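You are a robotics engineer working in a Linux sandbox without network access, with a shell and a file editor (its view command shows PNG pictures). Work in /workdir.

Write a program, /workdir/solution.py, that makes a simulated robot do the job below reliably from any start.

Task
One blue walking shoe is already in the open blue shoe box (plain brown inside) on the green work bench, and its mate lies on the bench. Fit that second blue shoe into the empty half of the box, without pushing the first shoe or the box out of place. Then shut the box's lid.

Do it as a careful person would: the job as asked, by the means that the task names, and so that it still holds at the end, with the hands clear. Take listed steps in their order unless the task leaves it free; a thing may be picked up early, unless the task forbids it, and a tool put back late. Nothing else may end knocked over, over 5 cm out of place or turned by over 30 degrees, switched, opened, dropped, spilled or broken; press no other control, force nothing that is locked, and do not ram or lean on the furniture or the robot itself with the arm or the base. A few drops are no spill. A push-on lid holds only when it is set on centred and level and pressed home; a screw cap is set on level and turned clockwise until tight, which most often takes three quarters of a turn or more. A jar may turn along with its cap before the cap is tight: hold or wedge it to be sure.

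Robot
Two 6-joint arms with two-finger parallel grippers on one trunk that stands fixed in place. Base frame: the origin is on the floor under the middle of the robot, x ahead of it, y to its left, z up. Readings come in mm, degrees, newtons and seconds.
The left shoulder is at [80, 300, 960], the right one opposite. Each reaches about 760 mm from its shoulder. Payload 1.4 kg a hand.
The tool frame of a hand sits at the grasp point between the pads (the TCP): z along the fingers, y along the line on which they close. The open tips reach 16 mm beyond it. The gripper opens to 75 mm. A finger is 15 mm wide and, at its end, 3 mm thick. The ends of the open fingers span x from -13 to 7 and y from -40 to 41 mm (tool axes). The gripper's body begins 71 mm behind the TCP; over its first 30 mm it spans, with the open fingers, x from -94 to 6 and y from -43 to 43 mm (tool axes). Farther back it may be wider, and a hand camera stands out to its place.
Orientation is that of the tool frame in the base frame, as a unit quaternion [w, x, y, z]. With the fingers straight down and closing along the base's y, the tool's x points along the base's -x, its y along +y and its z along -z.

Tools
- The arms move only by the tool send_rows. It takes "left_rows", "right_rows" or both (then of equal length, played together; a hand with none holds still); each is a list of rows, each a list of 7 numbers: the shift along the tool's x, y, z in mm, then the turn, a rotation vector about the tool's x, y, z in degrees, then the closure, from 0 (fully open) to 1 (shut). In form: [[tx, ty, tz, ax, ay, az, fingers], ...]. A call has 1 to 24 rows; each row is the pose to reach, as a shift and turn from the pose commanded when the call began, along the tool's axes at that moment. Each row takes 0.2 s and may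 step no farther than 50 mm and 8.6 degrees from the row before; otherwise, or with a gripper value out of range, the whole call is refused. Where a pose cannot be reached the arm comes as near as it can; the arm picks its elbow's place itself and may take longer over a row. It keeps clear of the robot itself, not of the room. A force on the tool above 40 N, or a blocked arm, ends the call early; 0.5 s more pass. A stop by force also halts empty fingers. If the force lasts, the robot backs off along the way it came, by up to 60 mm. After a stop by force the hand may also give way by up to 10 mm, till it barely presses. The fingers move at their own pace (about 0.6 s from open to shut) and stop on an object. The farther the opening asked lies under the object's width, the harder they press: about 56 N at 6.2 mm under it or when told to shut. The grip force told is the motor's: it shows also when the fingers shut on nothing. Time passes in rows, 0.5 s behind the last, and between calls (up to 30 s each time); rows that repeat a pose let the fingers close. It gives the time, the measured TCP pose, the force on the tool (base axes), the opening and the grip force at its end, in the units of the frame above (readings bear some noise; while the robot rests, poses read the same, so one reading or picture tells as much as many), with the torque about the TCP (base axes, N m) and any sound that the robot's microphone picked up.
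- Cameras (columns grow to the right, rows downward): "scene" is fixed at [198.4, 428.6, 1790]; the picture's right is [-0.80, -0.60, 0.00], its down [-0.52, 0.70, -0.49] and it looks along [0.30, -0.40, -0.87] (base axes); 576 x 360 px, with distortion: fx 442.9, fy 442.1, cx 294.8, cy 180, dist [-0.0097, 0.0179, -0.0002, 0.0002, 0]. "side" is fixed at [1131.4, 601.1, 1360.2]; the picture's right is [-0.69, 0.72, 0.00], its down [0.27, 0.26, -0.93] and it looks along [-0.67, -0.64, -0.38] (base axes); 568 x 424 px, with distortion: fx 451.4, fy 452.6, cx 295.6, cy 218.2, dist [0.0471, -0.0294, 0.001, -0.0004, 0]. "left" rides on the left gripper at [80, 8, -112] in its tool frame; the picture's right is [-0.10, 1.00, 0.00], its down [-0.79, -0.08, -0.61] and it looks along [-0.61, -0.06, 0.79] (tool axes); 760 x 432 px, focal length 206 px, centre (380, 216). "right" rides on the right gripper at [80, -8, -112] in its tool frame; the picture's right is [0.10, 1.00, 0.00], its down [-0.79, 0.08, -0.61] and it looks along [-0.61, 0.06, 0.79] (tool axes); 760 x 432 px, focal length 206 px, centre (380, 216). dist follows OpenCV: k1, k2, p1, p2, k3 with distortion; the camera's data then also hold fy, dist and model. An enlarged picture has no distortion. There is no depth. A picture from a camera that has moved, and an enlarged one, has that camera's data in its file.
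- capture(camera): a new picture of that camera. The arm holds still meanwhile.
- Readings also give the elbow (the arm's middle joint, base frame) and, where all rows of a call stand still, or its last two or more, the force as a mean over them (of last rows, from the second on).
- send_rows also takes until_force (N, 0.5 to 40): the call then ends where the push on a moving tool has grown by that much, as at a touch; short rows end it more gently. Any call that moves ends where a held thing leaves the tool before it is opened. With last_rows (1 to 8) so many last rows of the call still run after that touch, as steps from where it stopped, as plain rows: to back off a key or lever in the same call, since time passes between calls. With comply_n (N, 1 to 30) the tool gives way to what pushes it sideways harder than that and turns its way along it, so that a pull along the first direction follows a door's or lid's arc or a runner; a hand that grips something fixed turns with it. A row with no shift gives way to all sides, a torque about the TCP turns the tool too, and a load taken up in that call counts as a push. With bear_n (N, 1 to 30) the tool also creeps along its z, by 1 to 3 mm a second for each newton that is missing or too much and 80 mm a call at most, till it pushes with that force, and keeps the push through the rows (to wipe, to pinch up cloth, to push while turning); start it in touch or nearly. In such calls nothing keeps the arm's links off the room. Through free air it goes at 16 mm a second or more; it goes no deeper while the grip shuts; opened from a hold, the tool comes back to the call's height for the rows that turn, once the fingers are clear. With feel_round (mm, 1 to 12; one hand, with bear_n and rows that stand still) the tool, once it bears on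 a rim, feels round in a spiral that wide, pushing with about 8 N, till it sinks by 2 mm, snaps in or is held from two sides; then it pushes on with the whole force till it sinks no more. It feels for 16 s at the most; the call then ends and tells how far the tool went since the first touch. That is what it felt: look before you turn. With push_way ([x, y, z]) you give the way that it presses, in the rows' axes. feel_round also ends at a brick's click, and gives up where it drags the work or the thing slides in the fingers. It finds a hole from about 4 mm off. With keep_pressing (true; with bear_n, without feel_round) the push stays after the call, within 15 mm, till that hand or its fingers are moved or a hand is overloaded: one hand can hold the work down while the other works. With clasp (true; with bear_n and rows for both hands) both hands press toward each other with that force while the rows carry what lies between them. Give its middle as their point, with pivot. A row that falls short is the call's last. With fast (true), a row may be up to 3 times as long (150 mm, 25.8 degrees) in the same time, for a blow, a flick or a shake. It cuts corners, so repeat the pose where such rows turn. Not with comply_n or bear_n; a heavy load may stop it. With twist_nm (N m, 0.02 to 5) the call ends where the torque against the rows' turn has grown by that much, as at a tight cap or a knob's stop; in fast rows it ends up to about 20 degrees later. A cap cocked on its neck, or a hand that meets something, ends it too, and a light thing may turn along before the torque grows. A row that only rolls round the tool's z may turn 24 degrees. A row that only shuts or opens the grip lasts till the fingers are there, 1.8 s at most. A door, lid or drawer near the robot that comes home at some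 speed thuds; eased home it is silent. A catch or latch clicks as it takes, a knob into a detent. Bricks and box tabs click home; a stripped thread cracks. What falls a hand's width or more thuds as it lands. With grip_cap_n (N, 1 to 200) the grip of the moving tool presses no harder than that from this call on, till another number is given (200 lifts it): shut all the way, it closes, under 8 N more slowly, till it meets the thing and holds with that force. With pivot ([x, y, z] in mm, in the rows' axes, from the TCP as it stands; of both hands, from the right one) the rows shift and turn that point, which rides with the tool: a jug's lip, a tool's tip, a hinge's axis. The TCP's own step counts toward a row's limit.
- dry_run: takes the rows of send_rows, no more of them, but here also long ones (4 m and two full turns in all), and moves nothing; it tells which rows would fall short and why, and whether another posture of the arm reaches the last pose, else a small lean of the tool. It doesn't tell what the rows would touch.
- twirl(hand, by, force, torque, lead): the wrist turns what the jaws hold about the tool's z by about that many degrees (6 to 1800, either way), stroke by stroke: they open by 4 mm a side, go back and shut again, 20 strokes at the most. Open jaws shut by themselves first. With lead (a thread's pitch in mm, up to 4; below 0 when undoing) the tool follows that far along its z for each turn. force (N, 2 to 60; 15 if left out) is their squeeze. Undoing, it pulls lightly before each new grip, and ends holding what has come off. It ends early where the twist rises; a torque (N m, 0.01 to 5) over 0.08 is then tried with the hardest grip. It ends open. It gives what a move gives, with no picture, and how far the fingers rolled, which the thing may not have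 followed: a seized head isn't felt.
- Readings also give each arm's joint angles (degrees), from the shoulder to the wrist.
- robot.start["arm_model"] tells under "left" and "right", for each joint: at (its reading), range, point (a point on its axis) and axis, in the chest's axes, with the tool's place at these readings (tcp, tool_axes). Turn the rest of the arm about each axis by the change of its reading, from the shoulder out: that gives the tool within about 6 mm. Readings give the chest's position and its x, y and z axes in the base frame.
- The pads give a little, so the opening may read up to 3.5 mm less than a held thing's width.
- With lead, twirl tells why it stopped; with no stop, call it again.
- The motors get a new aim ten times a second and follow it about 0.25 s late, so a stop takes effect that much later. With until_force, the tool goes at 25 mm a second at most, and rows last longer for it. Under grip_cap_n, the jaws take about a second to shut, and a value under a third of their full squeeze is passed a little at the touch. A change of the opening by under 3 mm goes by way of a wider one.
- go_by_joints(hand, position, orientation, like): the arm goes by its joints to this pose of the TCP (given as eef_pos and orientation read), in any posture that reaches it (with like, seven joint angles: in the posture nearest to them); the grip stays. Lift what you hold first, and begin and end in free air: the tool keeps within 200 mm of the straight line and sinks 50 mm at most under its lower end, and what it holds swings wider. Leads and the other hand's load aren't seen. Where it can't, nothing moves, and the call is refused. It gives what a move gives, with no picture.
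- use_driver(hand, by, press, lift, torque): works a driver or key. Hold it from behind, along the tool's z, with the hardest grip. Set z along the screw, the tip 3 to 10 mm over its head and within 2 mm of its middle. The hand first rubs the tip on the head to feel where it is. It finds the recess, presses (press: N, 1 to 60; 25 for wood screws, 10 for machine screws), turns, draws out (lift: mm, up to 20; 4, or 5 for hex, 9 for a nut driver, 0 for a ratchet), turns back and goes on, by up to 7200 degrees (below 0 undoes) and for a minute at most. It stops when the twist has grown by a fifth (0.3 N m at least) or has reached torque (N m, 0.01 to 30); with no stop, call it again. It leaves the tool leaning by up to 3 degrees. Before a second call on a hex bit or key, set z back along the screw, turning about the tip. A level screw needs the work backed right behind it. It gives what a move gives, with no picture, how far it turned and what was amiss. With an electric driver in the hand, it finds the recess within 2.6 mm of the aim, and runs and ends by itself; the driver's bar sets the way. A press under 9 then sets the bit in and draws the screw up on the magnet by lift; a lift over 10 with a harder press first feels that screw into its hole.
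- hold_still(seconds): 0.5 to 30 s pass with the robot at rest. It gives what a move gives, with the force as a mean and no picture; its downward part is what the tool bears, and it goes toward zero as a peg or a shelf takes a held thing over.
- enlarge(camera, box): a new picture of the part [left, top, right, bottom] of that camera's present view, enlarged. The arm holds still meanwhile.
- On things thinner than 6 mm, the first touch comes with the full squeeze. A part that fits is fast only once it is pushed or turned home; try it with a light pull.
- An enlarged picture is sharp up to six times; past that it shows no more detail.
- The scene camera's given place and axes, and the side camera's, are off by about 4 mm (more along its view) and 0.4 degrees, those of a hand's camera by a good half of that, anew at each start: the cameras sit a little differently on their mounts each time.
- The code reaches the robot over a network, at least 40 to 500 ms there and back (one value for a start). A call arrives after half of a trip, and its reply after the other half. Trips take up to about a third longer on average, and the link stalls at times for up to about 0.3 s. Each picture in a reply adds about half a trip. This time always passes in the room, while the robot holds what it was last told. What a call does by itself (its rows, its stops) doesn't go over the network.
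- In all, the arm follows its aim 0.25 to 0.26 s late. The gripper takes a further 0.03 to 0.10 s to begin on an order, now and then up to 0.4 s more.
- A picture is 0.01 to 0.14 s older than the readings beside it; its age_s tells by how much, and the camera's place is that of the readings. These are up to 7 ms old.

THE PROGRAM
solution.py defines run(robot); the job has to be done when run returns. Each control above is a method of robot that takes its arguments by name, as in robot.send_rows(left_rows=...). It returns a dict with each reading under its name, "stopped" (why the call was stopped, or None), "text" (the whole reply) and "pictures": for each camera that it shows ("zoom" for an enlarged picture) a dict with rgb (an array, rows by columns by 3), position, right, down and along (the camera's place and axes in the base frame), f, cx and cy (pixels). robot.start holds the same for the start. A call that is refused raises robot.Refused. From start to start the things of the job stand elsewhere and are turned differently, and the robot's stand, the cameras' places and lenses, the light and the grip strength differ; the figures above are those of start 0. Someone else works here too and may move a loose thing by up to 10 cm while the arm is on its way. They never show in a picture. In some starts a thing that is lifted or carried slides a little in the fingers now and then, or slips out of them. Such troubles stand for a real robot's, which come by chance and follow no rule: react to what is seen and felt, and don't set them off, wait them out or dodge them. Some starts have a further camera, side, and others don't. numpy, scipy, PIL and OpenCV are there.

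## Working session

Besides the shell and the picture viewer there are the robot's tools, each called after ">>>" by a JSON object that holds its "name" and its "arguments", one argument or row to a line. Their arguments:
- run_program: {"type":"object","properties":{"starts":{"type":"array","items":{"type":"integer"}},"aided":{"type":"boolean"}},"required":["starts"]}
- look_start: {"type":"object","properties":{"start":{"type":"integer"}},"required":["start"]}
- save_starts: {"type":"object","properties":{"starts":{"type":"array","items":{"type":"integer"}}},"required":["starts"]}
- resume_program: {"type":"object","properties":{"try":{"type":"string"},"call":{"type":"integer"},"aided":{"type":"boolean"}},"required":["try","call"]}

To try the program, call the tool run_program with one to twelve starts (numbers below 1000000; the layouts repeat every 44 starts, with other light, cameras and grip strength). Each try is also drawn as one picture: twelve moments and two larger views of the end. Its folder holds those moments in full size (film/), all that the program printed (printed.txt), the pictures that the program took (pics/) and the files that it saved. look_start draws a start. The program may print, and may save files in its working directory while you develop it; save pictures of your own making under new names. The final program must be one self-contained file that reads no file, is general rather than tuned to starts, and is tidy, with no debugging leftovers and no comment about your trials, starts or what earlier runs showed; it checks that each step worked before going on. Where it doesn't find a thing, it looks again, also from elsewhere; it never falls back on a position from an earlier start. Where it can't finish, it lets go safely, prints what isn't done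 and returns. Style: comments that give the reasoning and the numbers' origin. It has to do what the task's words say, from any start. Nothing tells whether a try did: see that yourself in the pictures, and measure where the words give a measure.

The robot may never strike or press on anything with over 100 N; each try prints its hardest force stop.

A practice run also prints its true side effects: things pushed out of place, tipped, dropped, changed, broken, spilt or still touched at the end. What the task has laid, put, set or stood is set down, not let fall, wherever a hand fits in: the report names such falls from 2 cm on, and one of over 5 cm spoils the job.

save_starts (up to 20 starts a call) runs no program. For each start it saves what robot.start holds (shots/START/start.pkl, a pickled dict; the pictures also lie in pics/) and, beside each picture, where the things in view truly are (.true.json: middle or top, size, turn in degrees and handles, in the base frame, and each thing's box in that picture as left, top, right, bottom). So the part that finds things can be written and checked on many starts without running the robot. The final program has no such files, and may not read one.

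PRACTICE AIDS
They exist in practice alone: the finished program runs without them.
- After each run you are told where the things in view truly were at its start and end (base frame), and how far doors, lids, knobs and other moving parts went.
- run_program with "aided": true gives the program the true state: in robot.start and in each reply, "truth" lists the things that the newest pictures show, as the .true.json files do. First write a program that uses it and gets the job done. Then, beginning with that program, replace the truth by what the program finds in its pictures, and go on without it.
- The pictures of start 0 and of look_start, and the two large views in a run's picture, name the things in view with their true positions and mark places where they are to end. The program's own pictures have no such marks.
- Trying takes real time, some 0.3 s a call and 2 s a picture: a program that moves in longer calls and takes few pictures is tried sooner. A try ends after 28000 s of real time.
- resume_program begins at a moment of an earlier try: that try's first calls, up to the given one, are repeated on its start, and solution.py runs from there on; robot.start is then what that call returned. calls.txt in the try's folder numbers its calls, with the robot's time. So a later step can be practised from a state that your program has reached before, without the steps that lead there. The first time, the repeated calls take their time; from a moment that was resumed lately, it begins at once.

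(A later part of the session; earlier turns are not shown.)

```bash
cd /workdir/dev; cat src/g_job.py
```

```text
# ---------------------------------------------------------------------------------------------
# The job
# ---------------------------------------------------------------------------------------------

BLOCKS = {"box": WALL_BLOCKS, "lid": LID_BLOCKS, "first shoe": SHOE_BLOCKS, "shoe": SHOE_BLOCKS}
# Postures beside the trunk, out of the cameras' way, and postures for a hand to look over the bench.
PARKED = {hand: np.array([55.0 * side, -12, 102, 65, 0, 0]) for hand, side in SIDE.items()}
LOOKOUTS = grid(range(-60, 61, 20), (-10, 5, 20), (50, 65, 80), (80,), (-25, 0, 25), range(-100, 101, 50))
OVER_OPEN_LID = 1060.0      # a TCP this high clears the box even if the box has not been found yet
# Evidence along an outline: a missing thing gives under 0.3, one in place 0.5 to 0.9.  A box that
# is a little way off may give 0.5 too, as its edges run alike.
SURE, CLEAR = 0.42, 0.6
WALL_GAP = (0.8, 15.0)  # the opening reads about 7 mm on the curved collar, 2 on its very edge and 0 on nothing
HIGHEST_HOLD = 60.0     # of the TCP over the sole: higher up, the pads have little of the wall left
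MOST_SLIDE = 16.0       # one camera alone puts the box up to half of this off its place
ROUNDS = 18             # the longest route takes five rounds; the rest are for setbacks


class Job:
    def __init__(self, robot):
        self.world = World()
        self.arms = Arms(robot, self.world)
        self.eyes = Eyes(robot, self.world)
        self.troubles = (Trouble, robot.Refused)
        self.taken_from = np.eye(4)     # the shoe's pose when it was last taken up
        self.last_touched = None        # where a hand last had the shoe, and so may have toppled it
        self.mistrust = np.zeros((len(SIDE) * len(HOLDS), len(LEANS)))      # of pinches that met with trouble
        self.way_out = None             # for a hand close to the work: a pose to which it can go back straight
        self.to_do = ["the second shoe is not in the box", "the lid is not shut"]

    # --- Going about

    @property
    def holder(self):
        return self.world.carrier.get("shoe")

    def hold(self):
        """The held shoe in the frame of the tool as it is read."""
        return self.world.own[self.holder] @ self.world.own["shoe"]

    def as_read(self, hand, tool):
        """What the tool has to read for it to be truly at this pose."""
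        return tool @ inverse(self.world.own[hand])

    def room(self, hand=None, but=()):
        """The obstacles: the trunk, the things that are not held and, for a given hand, the other arm."""
        things = self.world.things(["shoe"] if self.holder else [])
        blocks = [(pose, BLOCKS[name]) for name, (_, pose) in things.items() if name not in but]
        work = [*things.values(), (RIGHT_SHOE, self.taken_from)]
        outline = np.concatenate([apply(pose, mesh.points) for mesh, pose in work])
        return Room([(np.eye(4), TRUNK_BLOCKS)] + blocks, outline, self.world.arm(OTHER[hand]) if hand else None)

    def go(self, hand, posture):
        """Takes the arm to a posture, well clear of everything."""
        world, room, loaded = self.world, self.room(hand), self.holder == hand

        def gaps(postures):
            rows = room.around_arm(hand, postures, world.gaps[hand])
            if loaded:
                shoes = tool_of(hand, postures) @ self.hold()
                heights, inside = height_of(shoes), read_map(world.inside, place_of(shoes @ shift(SHOE_MIDDLE)))
                # The shoe may slip at any time, so it is best carried over the bench and low.  These two
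                # wishes count a tenth: only the widest margin keeps it 50 mm inside and under 250 mm.
                rows += room.around_shoe(shoes) + [heights - LOW_THINGS, 30 + inside / 10, 60 - heights / 10]
            return np.array(rows)

        way = WayFinder(gaps, world.postures[hand], posture, world.random).find()
        self.way_out = None
        self.arms.follow(hand, way, STEADY if loaded else BRISK)

    def go_near(self, hand, tool):
        """Takes the hand to 40 mm short of a pose, or nearer to it where something is in the way there."""
        postures = np.array([nearest_posture(hand, tool @ shift(-short * Z)) for short in (40, 30, 20, 10, 0)])
        gaps = self.room(hand).for_arm(hand, postures, self.world.gaps[hand])
        self.go(hand, postures[np.minimum(gaps, 1.4 * ROOMY).argmax()])

    def park(self):
        """Takes both hands out of the way, first the one that has less far to go."""
        away = {hand: travel(self.world.postures[hand], PARKED[hand]) for hand in SIDE}
        for hand in sorted(SIDE, key=away.get):
            if away[hand] > 60:
                self.go(hand, PARKED[hand])

    # --- Looking

    def views(self, *groups, hand=None):
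        """Close-ups of these groups of things, and what the hand sees, once the arms are at rest."""
        self.arms.rest()
        close_ups = [view for group in groups for view in self.eyes.close_ups(*group)]
        return close_ups + self.eyes.whole([hand] if hand else [])

    def look(self, *groups, hand=None):
        """Fits all to new views."""
        views, before = self.views(*groups, hand=hand), dict(self.world.own)
        found = self.world.fit(views)
        # Where a good stretch of outline is not borne out, the hand may be farther off than one fit reaches.
        if hand and any(len(part) > 40 and part.mean() < CLEAR for part in found.values()):
            self.world.own = before
            found = self.world.best_fit(views, hand, FAR_OFF, MESHES)
        return found

    def guesses(self, name, hand):
        """Searches the fixed cameras' pictures, or a hand's, for a thing, and pauses at each guess at its pose."""
        world, views = self.world, self.eyes.whole([hand] if hand else self.eyes.fixed)
        find = {"box": world.find_box, "first shoe": world.find_first_shoe, "shoe": world.find_shoe}[name]
        if find(views):
            yield
        if name == "shoe" and self.last_touched is not None and world.find_toppled_shoe(views, self.last_touched):
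            # A fixed camera's whole picture tells the place, but is too coarse to tell which way up it lies.
            if not hand:
                world.find_toppled_shoe(self.eyes.close_ups("shoe"), place_of(world.pose("shoe") @ shift(SHOE_MIDDLE)))
            yield

    def search(self, name, hand=None, to_beat=0.0):
        """Tells whether a search finds a thing, and a closer look bears that out."""
        best, found = (max(SURE, to_beat), dict(self.world.own)), False
        for _ in self.guesses(name, hand):
            seen = agreement(self.look([name], hand=hand), name)
            if seen > best[0]:
                best, found = (seen, dict(self.world.own)), True
            if seen > CLEAR:
                break
        self.world.own = best[1]
        return found

    def lookouts(self, points):
        """Each hand with each lookout that it can take, and how well it sees these points from there."""
        for hand in SIDE:
            view, gap, tools = self.eyes.at_start[hand], self.world.gaps[hand], tool_of(hand, LOOKOUTS)
            free = (self.room(hand).for_arm(hand, LOOKOUTS, gap) > 2 * ROOMY) & (tools[:, 2, 3] > OVER_OPEN_LID)
            for posture, tool in zip(LOOKOUTS[free], tools[free]):
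                view.pose = tool @ view.mount
                seen = self.world.in_sight(view, points, arm_balls(hand, posture, gap), ["shoe", "first shoe"])
                whole = view.shows(view.project(points), 50)
                yield hand, posture, seen * whole / length(points - view.eye)

    def take_lookout(self, points, worth):
        """Takes a hand to where its camera sees these points best.  Gives the hand, and which of them it sees."""
        hand, posture, sight = max(self.lookouts(points), key=lambda lookout: lookout[2] @ worth)
        self.go(hand, posture)
        self.arms.rest()
        return hand, sight > 0

    def search_from_above(self, name):
        """Searches with the hands' cameras: first where the thing last was, and what was out of sight so far."""
        world = self.world
        points = grid(range(300, 800, 50), range(-600, 601, 50), [BENCH_Z + 50])
        worth = np.ones(len(points))
        if name in world.things():
            worth[length(points - place_of(world.pose(name))) < 130] = 20
        for camera in self.eyes.fixed:
            worth[world.in_sight(self.eyes.at_start[camera], points, world.robot(), ["shoe"])] /= 5
        for _ in range(3):
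            hand, covered = self.take_lookout(points, worth)
            seen = self.search(name, hand)
            self.park()
            if seen:
                return
            worth[covered] /= 10
        raise Trouble(f"the {name} is nowhere to be seen")

    def map_from_above(self):
        """Has a hand look at what does not seem bare near the shoe: from there, any glare lies elsewhere."""
        world, points = self.world, BENCH_POINTS[::23]
        nearness = np.exp(-length(points - place_of(world.pose("shoe"))) / 200)
        doubt = (read_map(world.inside, points) > -50) * (1.2 - read_map(world.bare, points))
        hand, _ = self.take_lookout(points, nearness * doubt)
        self.expect("shoe", self.look(["box", "shoe"], hand=hand))
        world.map_bench(self.eyes.whole([hand])[0])

    def survey(self, *names):
        """Makes sure where these things are, with the arms out of the way: someone may have moved them."""
        self.park()
        found = self.look(*[[name] for name in names if name in self.world.things()])
        for name in names:
            seen = agreement(found, name)
            if seen < CLEAR and not self.search(name, to_beat=seen) and seen < SURE:
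                self.search_from_above(name)

    def expect(self, name, found):
        """Breaks off a step if a thing is not seen in its place, or is seen better in another."""
        world, seen = self.world, agreement(found, name)
        if seen < CLEAR:
            before, points = dict(world.own), MESHES[name].points
            self.search(name, to_beat=seen)
            if seen < SURE or length(apply(world.own[name], points) - apply(before[name], points)).max() > ROOMY:
                raise Trouble(f"the {name} is no longer where it was")
            world.own = before

    def see_lid(self, hand=None):
        """The lid's angle, wherever in its swing it has come to rest."""
        self.world.find_lid(self.views(["box", "lid"], hand=hand))
        return self.world.lid_angle

    def box_has_slid(self):
        """Whether the box is seen to have given way to a push on its lid: that takes too little force to feel."""
        world, views, before = self.world, self.views(["box"]), dict(self.world.own)
        found = world.fit(views)
        if agreement(found, "box") < CLEAR:
            found = world.best_fit(views, "box", before["box"] @ shift(np.outer([1, 2], -MOST_SLIDE * Y)), BOX_PARTS)
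        slid = agreement(found, "box") > SURE and length(place_of(world.own["box"] - before["box"])) > MOST_SLIDE
        if not slid:
            world.own = before
        return slid

    # --- The shoe

    def goals(self):
        """The middle of the room beside the first shoe, with the toe to either end."""
        world = self.world
        by_first = world.own["first shoe"][1, 3] + world.empty_half * SHOE_SURFACE[..., 1].max()
        by_wall = world.empty_half * (BOX_Y - CARD_THICKNESS)
        return world.pose("box") @ shift([0, (by_first + by_wall) / 2, CARD_THICKNESS]) @ about(Z, [0, 180])

    def shoe_is_in(self):
        """Whether it lies in the empty half, under the rim and, give or take the fit's 5 mm, within the walls."""
        shoe = inverse(self.world.pose("box")) @ self.world.pose("shoe")
        x, y, z = apply(shoe, RIGHT_SHOE.points).T
        within_walls = np.abs(x).max() < BOX_X + 5 and np.abs(y).max() < BOX_Y + 5
        return within_walls and y.mean() * self.world.empty_half > 0 and z.max() < BOX_H

    def spots(self):
        """Poses on bare bench at which the shoe may be set down."""
        spots = on_bench(*grid(np.arange(280, 720, 25), np.arange(-500, 501, 30), np.arange(0, 360, 20)).T)
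        # The map errs on the safe side, so the sole's rim may jut out over its edge.
        spots = spots[read_map(self.world.bare, apply(spots, 0.85 * SHOE_SURFACE[1])).min(1) > 0.5]
        room = self.room(but=["shoe"])
        return spots[np.minimum(room.for_shoe(spots), room.for_shoe(shift(ABOVE_PINCH * Z) @ spots)) > ROOMY]

    def plan(self):
        """The best route, and whether the lid has to be raised out of its way first."""
        self.world.map_bench(self.eyes.whole(["scene"])[0])

        def route():
            room, shoe = self.room(but=["shoe"]), self.world.pose("shoe")
            return best_route(room, shoe, self.goals(), self.spots(), self.mistrust)

        angle, as_it_is = self.world.lid_angle, route()
        if as_it_is.cost > EXTRA_STEP + 1 and angle > LID_LEANING:
            self.world.lid_angle = LID_UPRIGHT
            raised = route()
            self.world.lid_angle = angle
            if raised.cost + EXTRA_STEP < as_it_is.cost:
                return raised, True
        if not np.isfinite(as_it_is.cost):
            self.map_from_above()
            raise Trouble("no hand can bring the shoe into the box from where it lies")
        return as_it_is, False

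    def waiting(self, route):
        return self.as_read(route.hand, above(self.world.pose("shoe"), route.pinch))

    def line_up(self, route):
        """Brings the open fingers over the shoe's collar."""
        hand = route.hand
        self.arms.grip(hand, PINCH_GAP)
        # The hand's error changes with its posture, so it is measured afresh, first near by and then on the spot.
        self.world.own[hand] = np.eye(4)
        self.go_near(hand, self.waiting(route))
        for _ in range(2):
            self.expect("shoe", self.look(["shoe"], hand=hand))
            self.arms.settle(hand, self.waiting(route), 3)

    def take(self, route):
        """Pinches the collar and lifts the shoe: off the bench, or over the rim if it has fallen into the box."""
        world, arms, hand = self.world, self.arms, route.hand
        shoe, height = world.pose("shoe"), ABOVE_PINCH
        if (np.abs(place_of(inverse(world.pose("box")) @ shoe))[:2] < (BOX_X, BOX_Y)).all():
            height = max(height, BOX_H + OVER_RIM - height_of(shoe))
        self.taken_from, self.last_touched, self.way_out = shoe, place_of(shoe), (hand, self.waiting(route))
        tool = self.as_read(hand, shoe @ route.pinch)
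        arms.settle(hand, tool, 3)
        arms.grip(hand, 0)
        if not WALL_GAP[0] < world.gaps[hand] < WALL_GAP[1]:
            arms.grip(hand, PINCH_GAP)
            raise Trouble("the fingers missed the collar")
        world.carrier["shoe"], world.own["shoe"], self.way_out = hand, route.hold, None
        self.lift(hand, tool, height)
        self.check_hold(["shoe"])
        if inverse(world.own["shoe"])[2, 3] > HIGHEST_HOLD:
            raise Trouble("the shoe has slid to the fingers' ends")

    def lift(self, hand, tool, height=ABOVE_PINCH):
        """Goes straight up from a pose.  The load changes on the way, so the first moves end well off."""
        for _ in range(2):
            self.arms.slide(hand, shift(height * Z) @ tool)
        self.arms.settle(hand, shift(height * Z) @ tool, 7)

    def still_held(self):
        if self.holder and self.world.gaps[self.holder] < WALL_GAP[0]:
            self.note_release()
        return self.holder is not None

    def check_hold(self, *groups):
        """Sees how the shoe sits in the fingers: it turns as it is taken up, and it may slide."""
        found = self.look(*groups, hand=self.holder)
        if not self.still_held():
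            raise Trouble("the shoe slipped out of the fingers")
        return found

    def way_down(self, goals):
        cost, tools = best_descent(self.room(), self.holder, self.hold(), np.concatenate(pitched(goals)))
        if not np.isfinite(cost):
            raise Trouble("the arm cannot set the shoe down there with this hold")
        return tools

    def note_release(self):
        """The shoe is expected to stand right under where it was held."""
        shoe = self.world.pose("shoe")
        del self.world.carrier["shoe"]
        self.world.own["shoe"] = stood_up(shoe)
        self.last_touched = place_of(shoe)

    def set_down(self, tools):
        """Ends a way down with the shoe's weight off the arm, opens, and goes back up."""
        hand, arms = self.holder, self.arms
        arms.settle(hand, tools[-2], 3)
        arms.slide(hand, tools[-1], GENTLE / 2)
        # The arm is aimed high by its sag under the shoe, and would spring up by that much on opening.
        arms.send(hand, np.linspace(arms.aims[hand], nearest_posture(hand, tools[-1]), 5)[1:])
        self.release()

    def release(self):
        hand, self.way_out = self.holder, None
        self.note_release()
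        self.arms.grip(hand, RELEASE_GAP)
        self.lift(hand, self.world.read[hand])

    def put_on_bench(self, spot):
        self.go(self.holder, posture_for(self.holder, self.way_down([spot])[0]))
        self.check_hold(["shoe"])
        tools = self.way_down([spot])
        self.arms.follow(self.holder, posture_for(self.holder, tools[:-1]), GENTLE)
        self.set_down(tools)

    def put_in_box(self):
        """Lowers the shoe in stages, with a look before each.  Tells whether it is then seen to lie in the box."""
        hand = self.holder
        self.go(hand, posture_for(hand, self.way_down(self.goals())[0]))
        for first, last in ((0, 1), (1, 5), (5, DESCENT_STEPS - 1)):
            self.expect("box", self.check_hold(["box", "shoe"]))
            tools = self.way_down(self.goals())
            self.way_out = hand, tools[0]
            self.arms.follow(hand, posture_for(hand, tools[first:last]), GENTLE)
            self.arms.settle(hand, tools[last - 1], 3)
        self.set_down(tools)
        self.world.own["shoe"] = shift(CARD_THICKNESS * Z) @ self.world.own["shoe"]
        return agreement(self.look(["box"], hand=hand), "shoe") > CLEAR and self.shoe_is_in()

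    def carry(self, route):
        """Brings the shoe one leg on.  Tells whether it is then seen to lie in the box."""
        self.line_up(route)
        try:
            self.take(route)
            if route.stop is None:
                return self.put_in_box()
            self.put_on_bench(route.stop)
            return False
        except self.troubles:
            # A slip may be mere chance.  Other trouble would likely come again, so it is worth a longer route.
            slipped = self.holder and not self.still_held()
            self.mistrust += (0.5 if slipped else 2.5) * EXTRA_STEP * likeness(route)
            raise

    def box_the_shoe(self):
        """One round of work on the shoe.  Tells whether it is seen to lie in the box."""
        # The first shoe is sought only while its mate cannot be in the box, where it could be taken for it.
        self.survey(*(["box", "first shoe", "shoe"] if self.last_touched is None else ["box", "shoe"]))
        if self.shoe_is_in():
            return True
        route, lid_first = self.plan()
        if lid_first:
            self.push_lid(LID_UPRIGHT)
            return False
        return self.carry(route)

    # --- The lid

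    def reach_for_lid(self, angle):
        """Takes the hand that can best swing the lid to this angle near to it.  Gives the hand and its way."""
        world = self.world
        for _ in range(3):
            self.park()
            room, box, first = self.room(but=["lid"]), world.pose("box"), world.lid_angle
            pushes = {hand: lid_push(room, hand, box, push_angles(first, angle)) for hand in SIDE}
            hand = min(SIDE, key=lambda hand: pushes[hand][0])
            way = pushes[hand][1]
            if way is None:
                raise Trouble("the lid is out of reach")
            self.arms.grip(hand, 0)
            self.go_near(hand, way[0])
            self.expect("box", self.look(["box", "lid"], hand=hand))
            # A fixed camera that faces the lid squarely tells little of its angle, so the hand has to bear it out.
            if abs(self.see_lid(hand) - first) < PUSH_STEP / 2:
                return hand, self.as_read(hand, world.pose("box") @ inverse(box) @ way), push_angles(first, angle)
        raise Trouble("the lid's angle cannot be made out")

    def push_lid(self, angle):
        """Swings the lid to this angle step by step, with an eye on the box, and sees where it stays."""
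        world, arms = self.world, self.arms
        hand, tools, angles = self.reach_for_lid(angle)
        postures = [nearest_posture(hand, tool) for tool in tools]
        try:
            arms.settle(hand, tools[0], 4)
            for step in range(1, len(postures)):
                arms.follow(hand, postures[step:step + 1], GENTLE)
                world.lid_angle = angles[step]
                # Once past upright, the lid no longer weighs on the fingers.
                if angles[step] > 90 and self.box_has_slid():
                    arms.follow(hand, postures[step::-1], GENTLE)
                    raise Trouble("the box slid as its lid was pushed")
        finally:
            arms.rest(1)
            self.see_lid()

    def shut_the_lid(self):
        """One round of work on the lid.  Tells whether it is seen to be shut."""
        self.survey("box")
        angle = self.see_lid()
        if angle > LID_SHUT:
            # A lid that has stuck on its way down is pushed right home.
            self.push_lid(LID_TIPPED if angle > LID_TIPPED + PUSH_STEP else 0)
        return angle <= LID_SHUT

    # --- The whole

    def free_hands(self):
        """After a setback, the hand draws back from the work and sets down a shoe that it still holds."""
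        with contextlib.suppress(*self.troubles):
            if self.way_out:
                self.arms.slide(*self.way_out)
        self.way_out = None
        # A shoe that has not come free of the box would drag the box along.
        if self.still_held() and self.room().for_shoe(self.world.pose("shoe")) > 0:
            self.put_back()
        if self.still_held():
            self.put_straight_down()

    def put_back(self):
        """Tries a few spots on the bench for the held shoe, first those near where it was taken up."""
        spots = np.concatenate([[stood_up(self.taken_from)], self.spots()])
        cost = pinch_cost(self.room(), self.holder, pitched(spots), inverse(self.hold())).min(1)
        cost += length(place_of(spots) - place_of(self.taken_from)) / 200
        for spot in spots[np.argsort(cost)[:4]]:
            if self.still_held():
                with contextlib.suppress(*self.troubles):
                    self.put_on_bench(spot)

    def put_straight_down(self):
        """The last resort: lowers the held shoe onto whatever lies under it, and lets go."""
        hand, shoe = self.holder, self.world.pose("shoe")
        steps = shift(np.outer(-np.arange(0, max(height_of(shoe), 1), 3), Z))
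        gaps = self.room().for_shoe(steps @ shoe)
        lowest = np.argmax(np.r_[gaps < min(0, gaps[0]) - 3, True]) - 1
        with contextlib.suppress(*self.troubles):
            self.set_down(steps[[max(lowest - 5, 0), lowest]] @ self.world.read[hand])
        # Where the way down was blocked, the shoe already rests on something.
        if self.holder:
            self.release()

    def persist(self, step):
        """Repeats a step till it has worked, unless it meets the same trouble time after time."""
        troubles = []
        for _ in range(ROUNDS):
            try:
                if step():
                    return
                troubles.clear()
            except self.troubles as trouble:
                print(f"Looking again: {trouble}.")
                self.free_hands()
                troubles.append(str(trouble))
                if troubles.count(str(trouble)) == 4:
                    raise
        raise Trouble("it did not work in several tries")

    def work(self):
        # A first search comes before any move, so that the arms keep clear of the box from the start.
        if self.search("box"):
            self.search("shoe")
        for step in (self.box_the_shoe, self.shut_the_lid):
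            self.persist(step)
            self.to_do.pop(0)


def run(robot):
    job = Job(robot)
    try:
        job.work()
        print("Done: both shoes are in the box, and its lid is shut.")
    except job.troubles as trouble:
        print(f"Not done: {' and '.join(job.to_do)}.  The reason: {trouble}.")
        with contextlib.suppress(*job.troubles):
            job.park()
```

```bash
cd /workdir/dev; cat src/d_vision.py
```

```text
# ---------------------------------------------------------------------------------------------
# Pictures, and the outlines that things ought to have in them
# ---------------------------------------------------------------------------------------------

def soft_step(value):
    return 0.5 + 0.5 * np.tanh(value)


def hues_of(rgb):
    """Logarithms of blue over red, green over red and brightness: shade changes only the last."""
    logs = np.log(cv2.GaussianBlur(rgb.astype(np.float32), (0, 0), 0.8) + 10)
    return np.dstack([logs[..., 2] - logs[..., 0], logs[..., 1] - logs[..., 0], logs.mean(2)])


def colour_cast(picture):
    """A camera's tint, from the floor, walls and robot that fill the lighter half of a whole picture."""
    hues = hues_of(picture["rgb"])[::4, ::4].reshape(-1, 3)
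    light = hues[hues[:, 2] > np.median(hues[:, 2])]
    # They are white to beige, so the bluer of them are taken; the limits guard against a view full of wood.
    return np.clip(np.percentile(light, 65, axis=0), [-0.22, -0.08, 0], [0.08, 0.06, 0])


class View:
    """One picture, free of distortion, with maps of how blue and how card-like its pixels are."""

    def __init__(self, camera, picture, cast, carrier):
        self.camera, self.focal = camera, picture["f"]
        self.centre = np.array([picture["cx"], picture["cy"]]) - 0.5
        pose = shift(picture["position"])
        pose[:3, :3] = Rotation.from_matrix(np.c_[picture["right"], picture["down"], picture["along"]]).as_matrix()
        self.pose, self.mount = pose, inverse(carrier) @ pose
        rgb = np.ascontiguousarray(picture["rgb"])
        if picture.get("dist") is not None:
            lens, ideal = ([[self.focal, 0, self.centre[0]], [0, fy, self.centre[1]], [0, 0, 1]]
                           for fy in (picture["fy"], self.focal))
            rgb = cv2.undistort(rgb, np.array(lens), np.array(picture["dist"], float), None, np.array(ideal))
        self.size = np.array(rgb.shape[1::-1])
        blue_red, green_red, light = np.moveaxis(hues_of(rgb) - cast, -1, 0)
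        # Against the cast, blue things lie near +0.45 in blue over red; card near -0.28, and near -0.11
        # in green over red, where the bench is over 0 and wood under -0.25.
        blue = soft_step((blue_red - 0.2) / 0.09)
        card = soft_step((-0.09 - blue_red) / 0.06) * soft_step((0.11 - np.abs(green_red + 0.12)) / 0.03)
        self.maps = np.dstack([blue, card, blue_red, 1.5 * green_red, 0.5 * light]).astype(np.float32)

    @property
    def eye(self):
        return place_of(self.pose)

    def depth(self, points):
        return (points - self.eye) @ self.pose[:3, 2]

    def project(self, points):
        local = (points - self.eye) @ self.pose[:3, :3]
        return self.centre + self.focal * local[..., :2] / np.maximum(local[..., 2:], 1)

    def rays(self, pixels):
        return np.c_[(pixels - self.centre) / self.focal, np.ones(len(pixels))] @ self.pose[:3, :3].T

    def shows(self, pixels, border=6):
        return ((pixels > border) & (pixels < self.size - border)).all(-1)

    def sample(self, pixels):
        pixels = np.clip(pixels, -9, 9999).astype(np.float32)
        return np.dstack([cv2.remap(self.maps[..., part], pixels, None, cv2.INTER_LINEAR,
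                                    borderMode=cv2.BORDER_REPLICATE) for part in (slice(0, 2), slice(2, 5))])


def first_hits(eye, rays, things):
    """The depth at which each ray first meets one of the (mesh, pose) pairs, and the look there."""
    depths, looks = np.full(len(rays), np.inf), np.full(len(rays), UNKNOWN)
    rays = rays.astype(np.float32)
    for mesh, pose in things:
        a, b, c = (apply(pose, mesh.points) - eye).astype(np.float32)[mesh.faces.T]
        normal = np.cross(b - a, c - a)
        offset = (normal * a).sum(1)
        inside = np.ones((len(rays), len(a)), bool)
        for p, q in ((a, b), (b, c), (c, a)):
            inside &= rays @ (np.cross(p, q - p).T * np.sign(offset)) > 0
        ray, face = np.nonzero(inside)
        depth = offset[face] / (rays[ray] * normal[face]).sum(1)
        np.minimum.at(depths, ray, depth)
        nearest = depth <= depths[ray]
        looks[ray[nearest]] = np.where(offset < 0, mesh.front, mesh.back)[face[nearest]]
    return depths, looks


def ball_hits(eye, rays, balls):
    """The depth at which each ray first meets a ball, leaving out those of the camera's own mount."""
    balls = balls[length(balls[:, :3] - eye) > balls[:, 3] + 25]
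    centres = balls[:, :3] - eye
    along = (rays / length(rays)[:, None]) @ centres.T
    reach = balls[:, 3] + 0.008 * length(centres)       # a fixed camera sees the arm a little off
    hit = (along > 0) & ((centres ** 2).sum(1) - along ** 2 < reach ** 2)
    return np.where(hit, along - balls[:, 3], np.inf).min(1, initial=np.inf) / length(rays)


def outline_of(view, mesh, pose, things, spacing, aside):
    """Points on the visible edges of a thing: their places, their normals in the picture, and the
    looks that lie so many pixels to either side."""
    points = apply(pose, mesh.points)
    a, b, c = points[mesh.faces.T]
    looks = np.where((np.cross(b - a, c - a) * (a - view.eye)).sum(1) < 0, mesh.front, mesh.back)
    one, other = mesh.beside.T
    first, last = points[mesh.edges[(one == other) | (looks[one] != looks[other])].T]
    # Cut the edges into short pieces, then keep those that fall at even steps in the picture.
    pieces = np.ceil(length(last - first) / 3).astype(int)
    edge = np.repeat(np.arange(len(pieces)), pieces)
    step = ((last - first) / pieces[:, None])[edge]
    places = first[edge] + step * (np.arange(len(edge)) - (np.cumsum(pieces) - pieces)[edge] + 0.5)[:, None]
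    pixels = view.project(places)
    tangents = view.project(places + step) - pixels
    spans = length(tangents) * (view.shows(pixels) & (view.depth(places) > 25))
    keep = np.diff(np.floor(np.cumsum(spans) / spacing), prepend=0) > 0
    places, pixels = places[keep], pixels[keep]
    normals = tangents[keep, ::-1] * [1, -1] / spans[keep, None]
    rays = view.rays(np.concatenate([pixels, pixels - aside * normals, pixels + aside * normals]))
    depths, sides = (part.reshape(3, -1) for part in first_hits(view.eye, rays, things))
    keep = (depths[0] > view.depth(places) - 3) & ((sides[1] != sides[2]) | (sides[1] == CARD))
    return places[keep], normals[keep], sides[1:, keep].T


def edge_evidence(before, after, sides):
    """From 0 to 1: how well pairs of samples, a row for each edge point, show the expected edge."""
    change = after - before
    contrast = np.tanh((change[..., 2:] ** 2).sum(-1) / 0.15 ** 2)      # a 15 % step stands out of the grain

    def toward(look):
        return ((sides[:, 1] == look).astype(np.float32) - (sides[:, 0] == look))[:, None]

    card = np.where(sides[:, :1] == CARD, before[..., 1], 1) * np.where(sides[:, 1:] == CARD, after[..., 1], 1)
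    # Blue is rare in the room, and so the best sign; a white edge is the weakest.
    return np.select(
        [toward(BLUE) != 0, (sides == CARD).any(1)[:, None], toward(WHITE) != 0],
        [np.clip(1.4 * toward(BLUE) * change[..., 0], 0, 1), 0.9 * card * contrast,
         0.6 * contrast * (toward(WHITE) * change[..., 4] > 0) * (1 - np.abs(change[..., 0]))])


# ---------------------------------------------------------------------------------------------
# What is where
# ---------------------------------------------------------------------------------------------

MESHES = {"box": BOX, "lid": LID, "first shoe": LEFT_SHOE, "shoe": RIGHT_SHOE}
BOX_PARTS = ("box", "lid", "first shoe")
CAMERAS = ("scene", "side", "left", "right")

# How far each part may be from where it is thought to be: three shifts and three turns, in its axes.
# For cameras and hands these are the robot's stated errors; for things, about a step of their search.
SPREADS = {
    "scene": (4, 4, 4, 0.25, 0.25, 0.25), "side": (4, 4, 4, 0.25, 0.25, 0.25),
    "left": (7, 7, 7, 2.8, 2.8, 2.8), "right": (7, 7, 7, 2.8, 2.8, 2.8),
    "box": (8, 8, 0, 0, 0, 2.5), "lid": (0, 0, 0, 3, 0, 0),
    "first shoe": (3, 3, 0, 0, 0, 1), "shoe": (8, 8, 0, 0, 0, 4)}
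FAR_OFF = shift(grid(*[(-14, 14)] * 3))     # two degrees at the shoulder put a far-stretched hand off by so much
LID_SWING = lid_frame(np.eye(4), np.linspace(0, LID_OPEN, 16))      # a fit finds the lid from 5 degrees off
HELD_SPREAD = (4, 3, 4, 5, 5, 5)
TOPPLED_SPREAD = (8, 8, 8, 10, 6, 6)
TOPPLED_TURNS = np.array([about(Z, heading) @ about(Y, pitch) @ about(X, roll)
                          for heading, pitch, roll in grid(range(0, 360, 15), (-22, 0, 22), range(-98, 99, 28))])
BENCH_CELLS = np.arange(100, 950, 10), np.arange(-750, 750, 10)     # x and y of all that the arms reach
BENCH_POINTS = grid(*BENCH_CELLS, [BENCH_Z])


def nudge(six):
    return shift(six[:3]) @ turn(six[3:])


class World:
    """The poses of things, hands and cameras, each in the frame of what carries it.

    A hand's or a fixed camera's own pose is its error against its reading.
    """

    def __init__(self):
        self.read = {}          # tool poses and fixed cameras' places as the robot tells them
        self.postures, self.gaps = {}, {}
        self.own = {name: np.eye(4) for name in CAMERAS}
        # The box is first sought as an open one with a shoe in it; lid and shoe are then fitted in turn.
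        self.own.update({"lid": lid_frame(np.eye(4), LID_OPEN), "first shoe": IN_BOX[0]})
        self.carrier = {"lid": "box", "first shoe": "box"}
        self.sightings, self.inside, self.bare = {}, None, None     # see map_bench
        self.random = np.random.default_rng(0)

    def pose(self, name):
        if name in self.carrier:
            return self.pose(self.carrier[name]) @ self.own[name]
        return self.read.get(name, np.eye(4)) @ self.own[name]

    def things(self, but=()):
        """The mesh and the pose of each thing that has been found."""
        known = [name for name in MESHES if name in self.own and self.carrier.get(name, name) in self.own]
        return {name: (MESHES[name], self.pose(name)) for name in known if name not in but}

    def extent(self, name):
        """Points round a thing; for the lid, round its whole swing."""
        poses = self.pose("box") @ LID_SWING if name == "lid" else self.pose(name)
        return apply(poses, MESHES[name].points).reshape(-1, 3)

    @property
    def lid_angle(self):
        return (np.degrees(np.arctan2(self.own["lid"][1, 2], self.own["lid"][1, 1])) + 90) % 360 - 90

    @lid_angle.setter
    def lid_angle(self, angle):
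        self.own["lid"] = lid_frame(np.eye(4), angle)

    @property
    def empty_half(self):
        """The sign of y, in the box's frame, of the half that the first shoe leaves free."""
        return -np.sign(self.own["first shoe"][1, 3])

    def arm(self, hand):
        return arm_balls(hand, self.postures[hand], self.gaps[hand])

    def robot(self):
        """Both arms' balls, with those of the hands where the hands truly are."""
        parts = []
        for hand in SIDE:
            balls = moved_balls(self.pose(hand), hand_balls(hand, self.gaps[hand]))
            parts += [balls, self.arm(hand)[len(balls):]]
        return np.concatenate(parts)

    def aim(self, views):
        for view in views:
            view.pose = self.pose(view.camera) @ view.mount

    def spread(self, name):
        if name == "shoe" and name in self.carrier:
            return HELD_SPREAD
        if name == "shoe" and tilt_of(self.own[name]) > 0.01:
            return TOPPLED_SPREAD
        if name == "lid" and np.isclose(self.lid_angle, LID_OPEN):
            return np.zeros(6)
        return SPREADS[name]

    def edges(self, views):
        """For each view and thing: its visible edge points in its own frame, normals and sides."""
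        self.aim(views)
        things, robot = self.things(), self.robot()
        for view, (name, (mesh, pose)) in itertools.product(views, things.items()):
            places, normals, sides = outline_of(view, mesh, pose, things.values(), 7, 1.5)
            seen = ball_hits(view.eye, view.rays(view.project(places)), robot) > view.depth(places)
            if seen.any():
                yield view, name, apply(inverse(pose), places[seen]), normals[seen], sides[seen]

    def fit(self, views):
        """Moves things, hands and cameras till the outlines lie on the edges in all the pictures.

        Gives, for each camera and thing, the evidence at each point of the outline that is in view.
        """
        if not views:
            return {}
        cameras = sorted({view.camera for view in views})
        names = cameras + list(self.things())
        spreads = np.array([self.spread(name) for name in names], float)
        free = spreads > 0
        owner = np.nonzero(free)[0]
        expected = {name: np.eye(4) if name in cameras else self.own[name] for name in names}

        def adopt(unknowns):
            """The unknowns count in spreads.  A held shoe turns about the pinch."""
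            moves = np.zeros_like(spreads)
            moves[free] = unknowns * spreads[free]
            for name, move in zip(names, map(nudge, moves)):
                self.own[name] = move @ expected[name] if self.carrier.get(name) in SIDE else expected[name] @ move
            self.aim(views)

        def across(unknowns):
            adopt(unknowns)
            return np.concatenate([(view.project(apply(self.pose(name), places)) * normals).sum(1)
                                   for view, name, places, normals, _ in edges])

        # A hand's error is expected to be small, but the search for it begins at the last one found.
        begun = np.array([self.own[name] if name in SIDE else np.eye(4) for name in names])
        unknowns = np.c_[place_of(begun), turn_of(begun)][free] / spreads[free]
        # Each round looks for the edges within fewer pixels of the outlines.  Within a round, the pull of
        # an edge fades over a distance that shrinks from a wide to a narrow part of the spreads.
        for reach, wide, narrow in ((60, 0.6, 0.25), (36, 0.35, 0.12), (16, 0.12, 0.03), (9, 0.03, 0.01)):
            adopt(unknowns)
            edges = list(self.edges(views))
            if not edges:
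                return {}
            offsets = np.arange(-reach, reach + 1.0)
            evidence, blur = [], []
            for view, name, places, normals, sides in edges:
                places = apply(self.pose(name), places)
                steps = np.arange(-reach - 1.5, reach + 2)[:, None]
                strip = view.sample(view.project(places)[:, None] + steps * normals[:, None])
                evidence.append(edge_evidence(strip[:, :-3], strip[:, 3:], sides))
                blur.append(np.hypot(1.0, view.focal / view.depth(places)))     # a pixel, and 1 mm of shape
            evidence, blur = np.concatenate(evidence), np.concatenate(blur)
            here = across(unknowns)
            slopes = np.stack([across(unknowns + 0.01 * one) - here for one in np.eye(len(owner))], 1) / 0.01
            change = np.zeros(len(owner))
            if reach > 30:
                for index, name in enumerate(names):
                    if name in SIDE:
                        change[owner == index] = self.best_guess(evidence, slopes[:, owner == index], wide / 0.6)
            for scale in np.geomspace(wide, narrow, 7):
                sigma = np.hypot(scale * length(slopes), blur)[:, None]
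                nearby = evidence * np.exp(-0.5 * ((offsets - (slopes @ change)[:, None]) / sigma) ** 2)
                mass = nearby.sum(1) + 1e-9
                # Neighbouring points err alike, so each counts as a third of a measurement.
                weighted = slopes.T * (mass / (mass + 0.6) / sigma[:, 0] ** 2 / 3)
                change = np.linalg.solve(weighted @ slopes + np.eye(len(owner)),
                                         weighted @ (nearby @ offsets / mass) - unknowns)
            unknowns = unknowns + change
        adopt(unknowns)
        found, ends = {}, np.cumsum([len(edge[2]) for edge in edges])
        for (view, name, *_), part in zip(edges, np.split(nearby.max(1), ends)):
            found[view.camera, name] = np.r_[found.get((view.camera, name), []), part]
        return found

    def best_guess(self, evidence, slopes, scale):
        """A hand may be off so far that edges get mixed up, so many guesses at its error are tried."""
        moved = np.flatnonzero(length(slopes) > 0.5)
        table = ndimage.gaussian_filter1d(ndimage.maximum_filter1d(evidence[moved], 5, axis=1), 2.5, axis=1)
        table[:, [0, -1]] = table.mean(1, keepdims=True)
        best = np.zeros((1, slopes.shape[1]))
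        for step in (1.0, 0.35, 0.15):
            guesses = self.random.choice(best, 1200) + scale * step * self.random.normal(size=(1200, best.shape[1]))
            columns = np.rint(slopes[moved] @ guesses.T + table.shape[1] // 2).clip(0, table.shape[1] - 1)
            score = np.take_along_axis(table, columns.astype(int), 1).sum(0) - (guesses ** 2).sum(1)
            best = guesses[np.argsort(-score)[:20]]
        return best[0]

    def in_sight(self, view, points, robot, but=()):
        """Which points a view shows, with the things and these balls of the robot in its way."""
        pixels = view.project(points)
        rays, depths = view.rays(pixels), view.depth(points)
        nearest, _ = first_hits(view.eye, rays, self.things(but).values())
        return view.shows(pixels) & (depths > 0) & (depths < np.minimum(nearest, ball_hits(view.eye, rays, robot)))

    def hiding(self, view, but):
        """Coarse maps of a view: the depth of what is known to be there, and where that is blue."""
        columns, rows = np.meshgrid(*(np.arange(2, size, 4) for size in view.size))
        rays = view.rays(np.c_[columns.ravel(), rows.ravel()])
        depths, looks = first_hits(view.eye, rays, self.things(but).values())
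        depths = np.minimum(depths, ball_hits(view.eye, rays, self.robot()))
        blue = cv2.dilate((looks == BLUE).reshape(rows.shape).astype(np.uint8), np.ones((3, 3), np.uint8))
        return depths.reshape(rows.shape), blue > 0

    def sweep(self, view, parts, turns, places, but):
        """Scores of a group of (mesh, pose) parts, for each of these turns at each of these places."""
        hidden_from, taken = self.hiding(view, but)
        scores = np.zeros((len(turns), len(places)))
        # An outline changes little with the place, so one serves all places that lie in much the same direction.
        size = 0.3 * length(places.mean(0) - view.eye)
        cells = np.unique(np.floor(places / size), axis=0, return_inverse=True)[1].ravel()
        for cell, (index, turned) in itertools.product(np.unique(cells), enumerate(turns)):
            members = np.flatnonzero((cells == cell) & view.shows(view.project(places)) & (view.depth(places) > 80))
            if not len(members):
                continue
            middle = places[members].mean(0)
            mm = view.focal / view.depth(middle)
            things = [(mesh, shift(middle) @ turned @ pose) for mesh, pose in parts]
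            outlines = [outline_of(view, mesh, pose, things, 16 * mm, 8 * mm) for mesh, pose in things]
            points, normals, sides = map(np.concatenate, zip(*outlines))
            if not len(points):
                continue
            points = points[:, None] + places[members] - middle
            pixels = view.project(points)
            aside = 8 * mm * normals[:, None]       # half a step of the places
            evidence = edge_evidence(view.sample(pixels - aside), view.sample(pixels + aside), sides)
            column, row = np.moveaxis(np.clip(pixels // 4, 0, np.array(taken.shape[::-1]) - 1).astype(int), -1, 0)
            seen = view.shows(pixels) & (view.depth(points) < hidden_from[row, column] + 15) & ~taken[row, column]
            scores[index, members] = ((evidence - 0.15) * seen).sum(0)      # less what clutter gives by chance
        return scores

    def candidates(self, views, parts, turns, places, but, count):
        """The best few poses of a sweep through all views, no two of them alike."""
        self.aim(views)
        scores = np.zeros((len(turns), len(places)))
        for view in views:
            scores += self.sweep(view, parts, turns, places, but)
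        for _ in range(count):
            index, place = np.unravel_index(np.argmax(scores), scores.shape)
            if scores[index, place] <= 0:
                return
            yield shift(places[place]) @ turns[index]
            alike = length(turn_of(inverse(turns[index]) @ turns)) < 25
            scores[np.ix_(alike, length(places - places[place]) < 45)] = 0

    def best_fit(self, views, name, poses, judged):
        """Fits from each of these poses of a thing, and from its last, and keeps the fit that explains most edges."""
        before, best = dict(self.own), (-np.inf, dict(self.own), {})
        for pose in list(poses) + ([before[name]] if name in before else []):
            self.own = {**before, name: pose}
            found = self.fit(views)
            score = sum((part - 0.3).sum() for (_, thing), part in found.items() if thing in judged)
            if score > best[0]:
                best = score, self.own, found
        self.own = best[1]
        return best[2]

    def find_box(self, views):
        """Searches all the bench within the arms' reach for the box."""
        places = grid(np.arange(280, 860, 16), np.arange(-560, 560, 16), [BENCH_Z])
        parts = [(BOX, np.eye(4)), (LID, self.own["lid"]), (LEFT_SHOE, self.own["first shoe"])]
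        poses = self.candidates(views, parts, about(Z, np.arange(0, 360, 6)), places, BOX_PARTS, 4)
        return self.best_fit(views, "box", poses, BOX_PARTS)

    def find_first_shoe(self, views):
        return self.best_fit(views, "first shoe", IN_BOX, ["first shoe"])

    def find_shoe(self, views):
        """Searches the bench and the box's empty half for the loose shoe, standing on its sole."""
        places = grid(np.arange(220, 860, 10), np.arange(-700, 700, 10), [BENCH_Z])
        x, y, _ = apply(inverse(self.pose("box")), places).T
        beside_box = (np.abs(x) > BOX_X + 25) | (np.abs(y) > BOX_Y + 25)
        places = places[beside_box | (np.hypot(x, y - self.empty_half * BOX_Y / 2) < 30)]
        turns = about(Z, np.arange(0, 360, 10))
        poses = self.candidates(views, [(RIGHT_SHOE, np.eye(4))], turns, places, ["shoe"], 4)
        return self.best_fit(views, "shoe", poses, ["shoe"])

    def find_toppled_shoe(self, views, near):
        """Searches round a place, on the box too, for the shoe lying any way up."""
        places = grid(*(near[:2, None] + np.arange(-204, 205, 12)), BENCH_Z + np.arange(38, 150, 14))
        # So many turns can be tried only at the few places that lie amid blue which nothing else explains.
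        self.aim(views)
        blueness = np.zeros(len(places))
        for view in views:
            blue = view.maps[2::4, 2::4, 0] * ~self.hiding(view, ["shoe"])[1]
            blue = ndimage.gaussian_filter(blue, 10 * view.focal / max(view.depth(near), 200), mode="constant")
            blueness += np.sqrt(ndimage.map_coordinates(blue, (view.project(places).T[::-1] - 2) / 4, order=1))
        places = places[np.argsort(-blueness)[:700]]
        poses = self.candidates(views, [(RIGHT_SHOE, shift(-SHOE_MIDDLE))], TOPPLED_TURNS, places, ["shoe"], 10)
        return self.best_fit(views, "shoe", [pose @ shift(-SHOE_MIDDLE) for pose in poses], ["shoe"])

    def find_lid(self, views):
        """Searches the lid's whole swing for it, and fits once more from the best angle."""
        self.best_fit(views, "lid", LID_SWING, MESHES)
        # The flap's shadow can make a lid that lies right open seem some degrees short of that.
        if self.lid_angle > LID_LEANING:
            self.lid_angle = LID_OPEN
        return self.fit(views)

    def map_bench(self, view):
        """Maps how far each cell lies inside the bench's edge, and whether it is bare, by each camera's last view."""
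        self.aim([view])
        shape = tuple(map(len, BENCH_CELLS))
        seen = ndimage.binary_erosion(self.in_sight(view, BENCH_POINTS, self.robot()).reshape(shape), iterations=2)
        hues = view.sample(view.project(BENCH_POINTS).reshape(*shape, 2))[..., 2:]
        blue_red, green_red = hues[..., 0], hues[..., 1] / 1.5
        green = seen & (ndimage.median_filter(green_red - np.maximum(blue_red, 0) / 2, 3) > 0.03)   # grey gives 0
        solid = ndimage.binary_opening(green, np.ones((4, 4)))
        # Sheen washes the green out, but only by degrees, whereas a thing that lies there has a sharp outline.
        smooth = length(ndimage.maximum_filter(hues, (2, 2, 1)) - ndimage.minimum_filter(hues, (2, 2, 1))) < 0.1
        plain = green | ndimage.binary_propagation(ndimage.binary_erosion(solid, iterations=2), mask=seen & smooth)
        self.sightings[view.camera] = seen, solid, plain
        seen, solid, plain = np.any(list(self.sightings.values()), 0)
        # The top is convex, so it goes on behind the work wherever there is green all round.  It also
        # lies under the middles of box and shoe, though their ends may jut out.
        feet = [apply(self.pose(name), 0.7 * MESHES[name].points) for name in ("box", "shoe")]
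        hull = cv2.convexHull(np.concatenate([np.argwhere(solid), *map(bench_cell, feet)])[:, ::-1].astype(np.int32))
        top = cv2.fillConvexPoly(np.zeros(shape, np.uint8), hull, 1) > 0
        self.inside = 10 * (ndimage.distance_transform_edt(top) - ndimage.distance_transform_edt(~top))
        # Specks under 30 mm are stains or grain.
        self.bare = 1.0 * (top & ~ndimage.binary_opening(~top | seen & ~plain, np.ones((3, 3))))


def bench_cell(points):
    return (points[..., :2] - [BENCH_CELLS[0][0], BENCH_CELLS[1][0]]) / 10


def read_map(bench_map, points):
    return ndimage.map_coordinates(bench_map, np.moveaxis(bench_cell(points), -1, 0), order=1, mode="nearest")


def agreement(found, name):
    """The mean evidence along a thing's outlines; little if too little of them is in view.

    Something unknown may stand before one camera, so the best one's word alone counts nearly as much.
    A wall seen edge-on gives no evidence, so what the box carries may speak for it too.
    """
    best = 0.0
    for things in ([name], BOX_PARTS if name == "box" else []):
        parts = [np.concatenate([[], *(found.get((camera, thing), []) for thing in things)]) for camera in CAMERAS]
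        together = np.concatenate(parts)
        best = max(best, together.sum() / max(len(together), 40),
                   *(part.sum() / max(len(part), 60) - 0.15 for part in parts))
    return best
```

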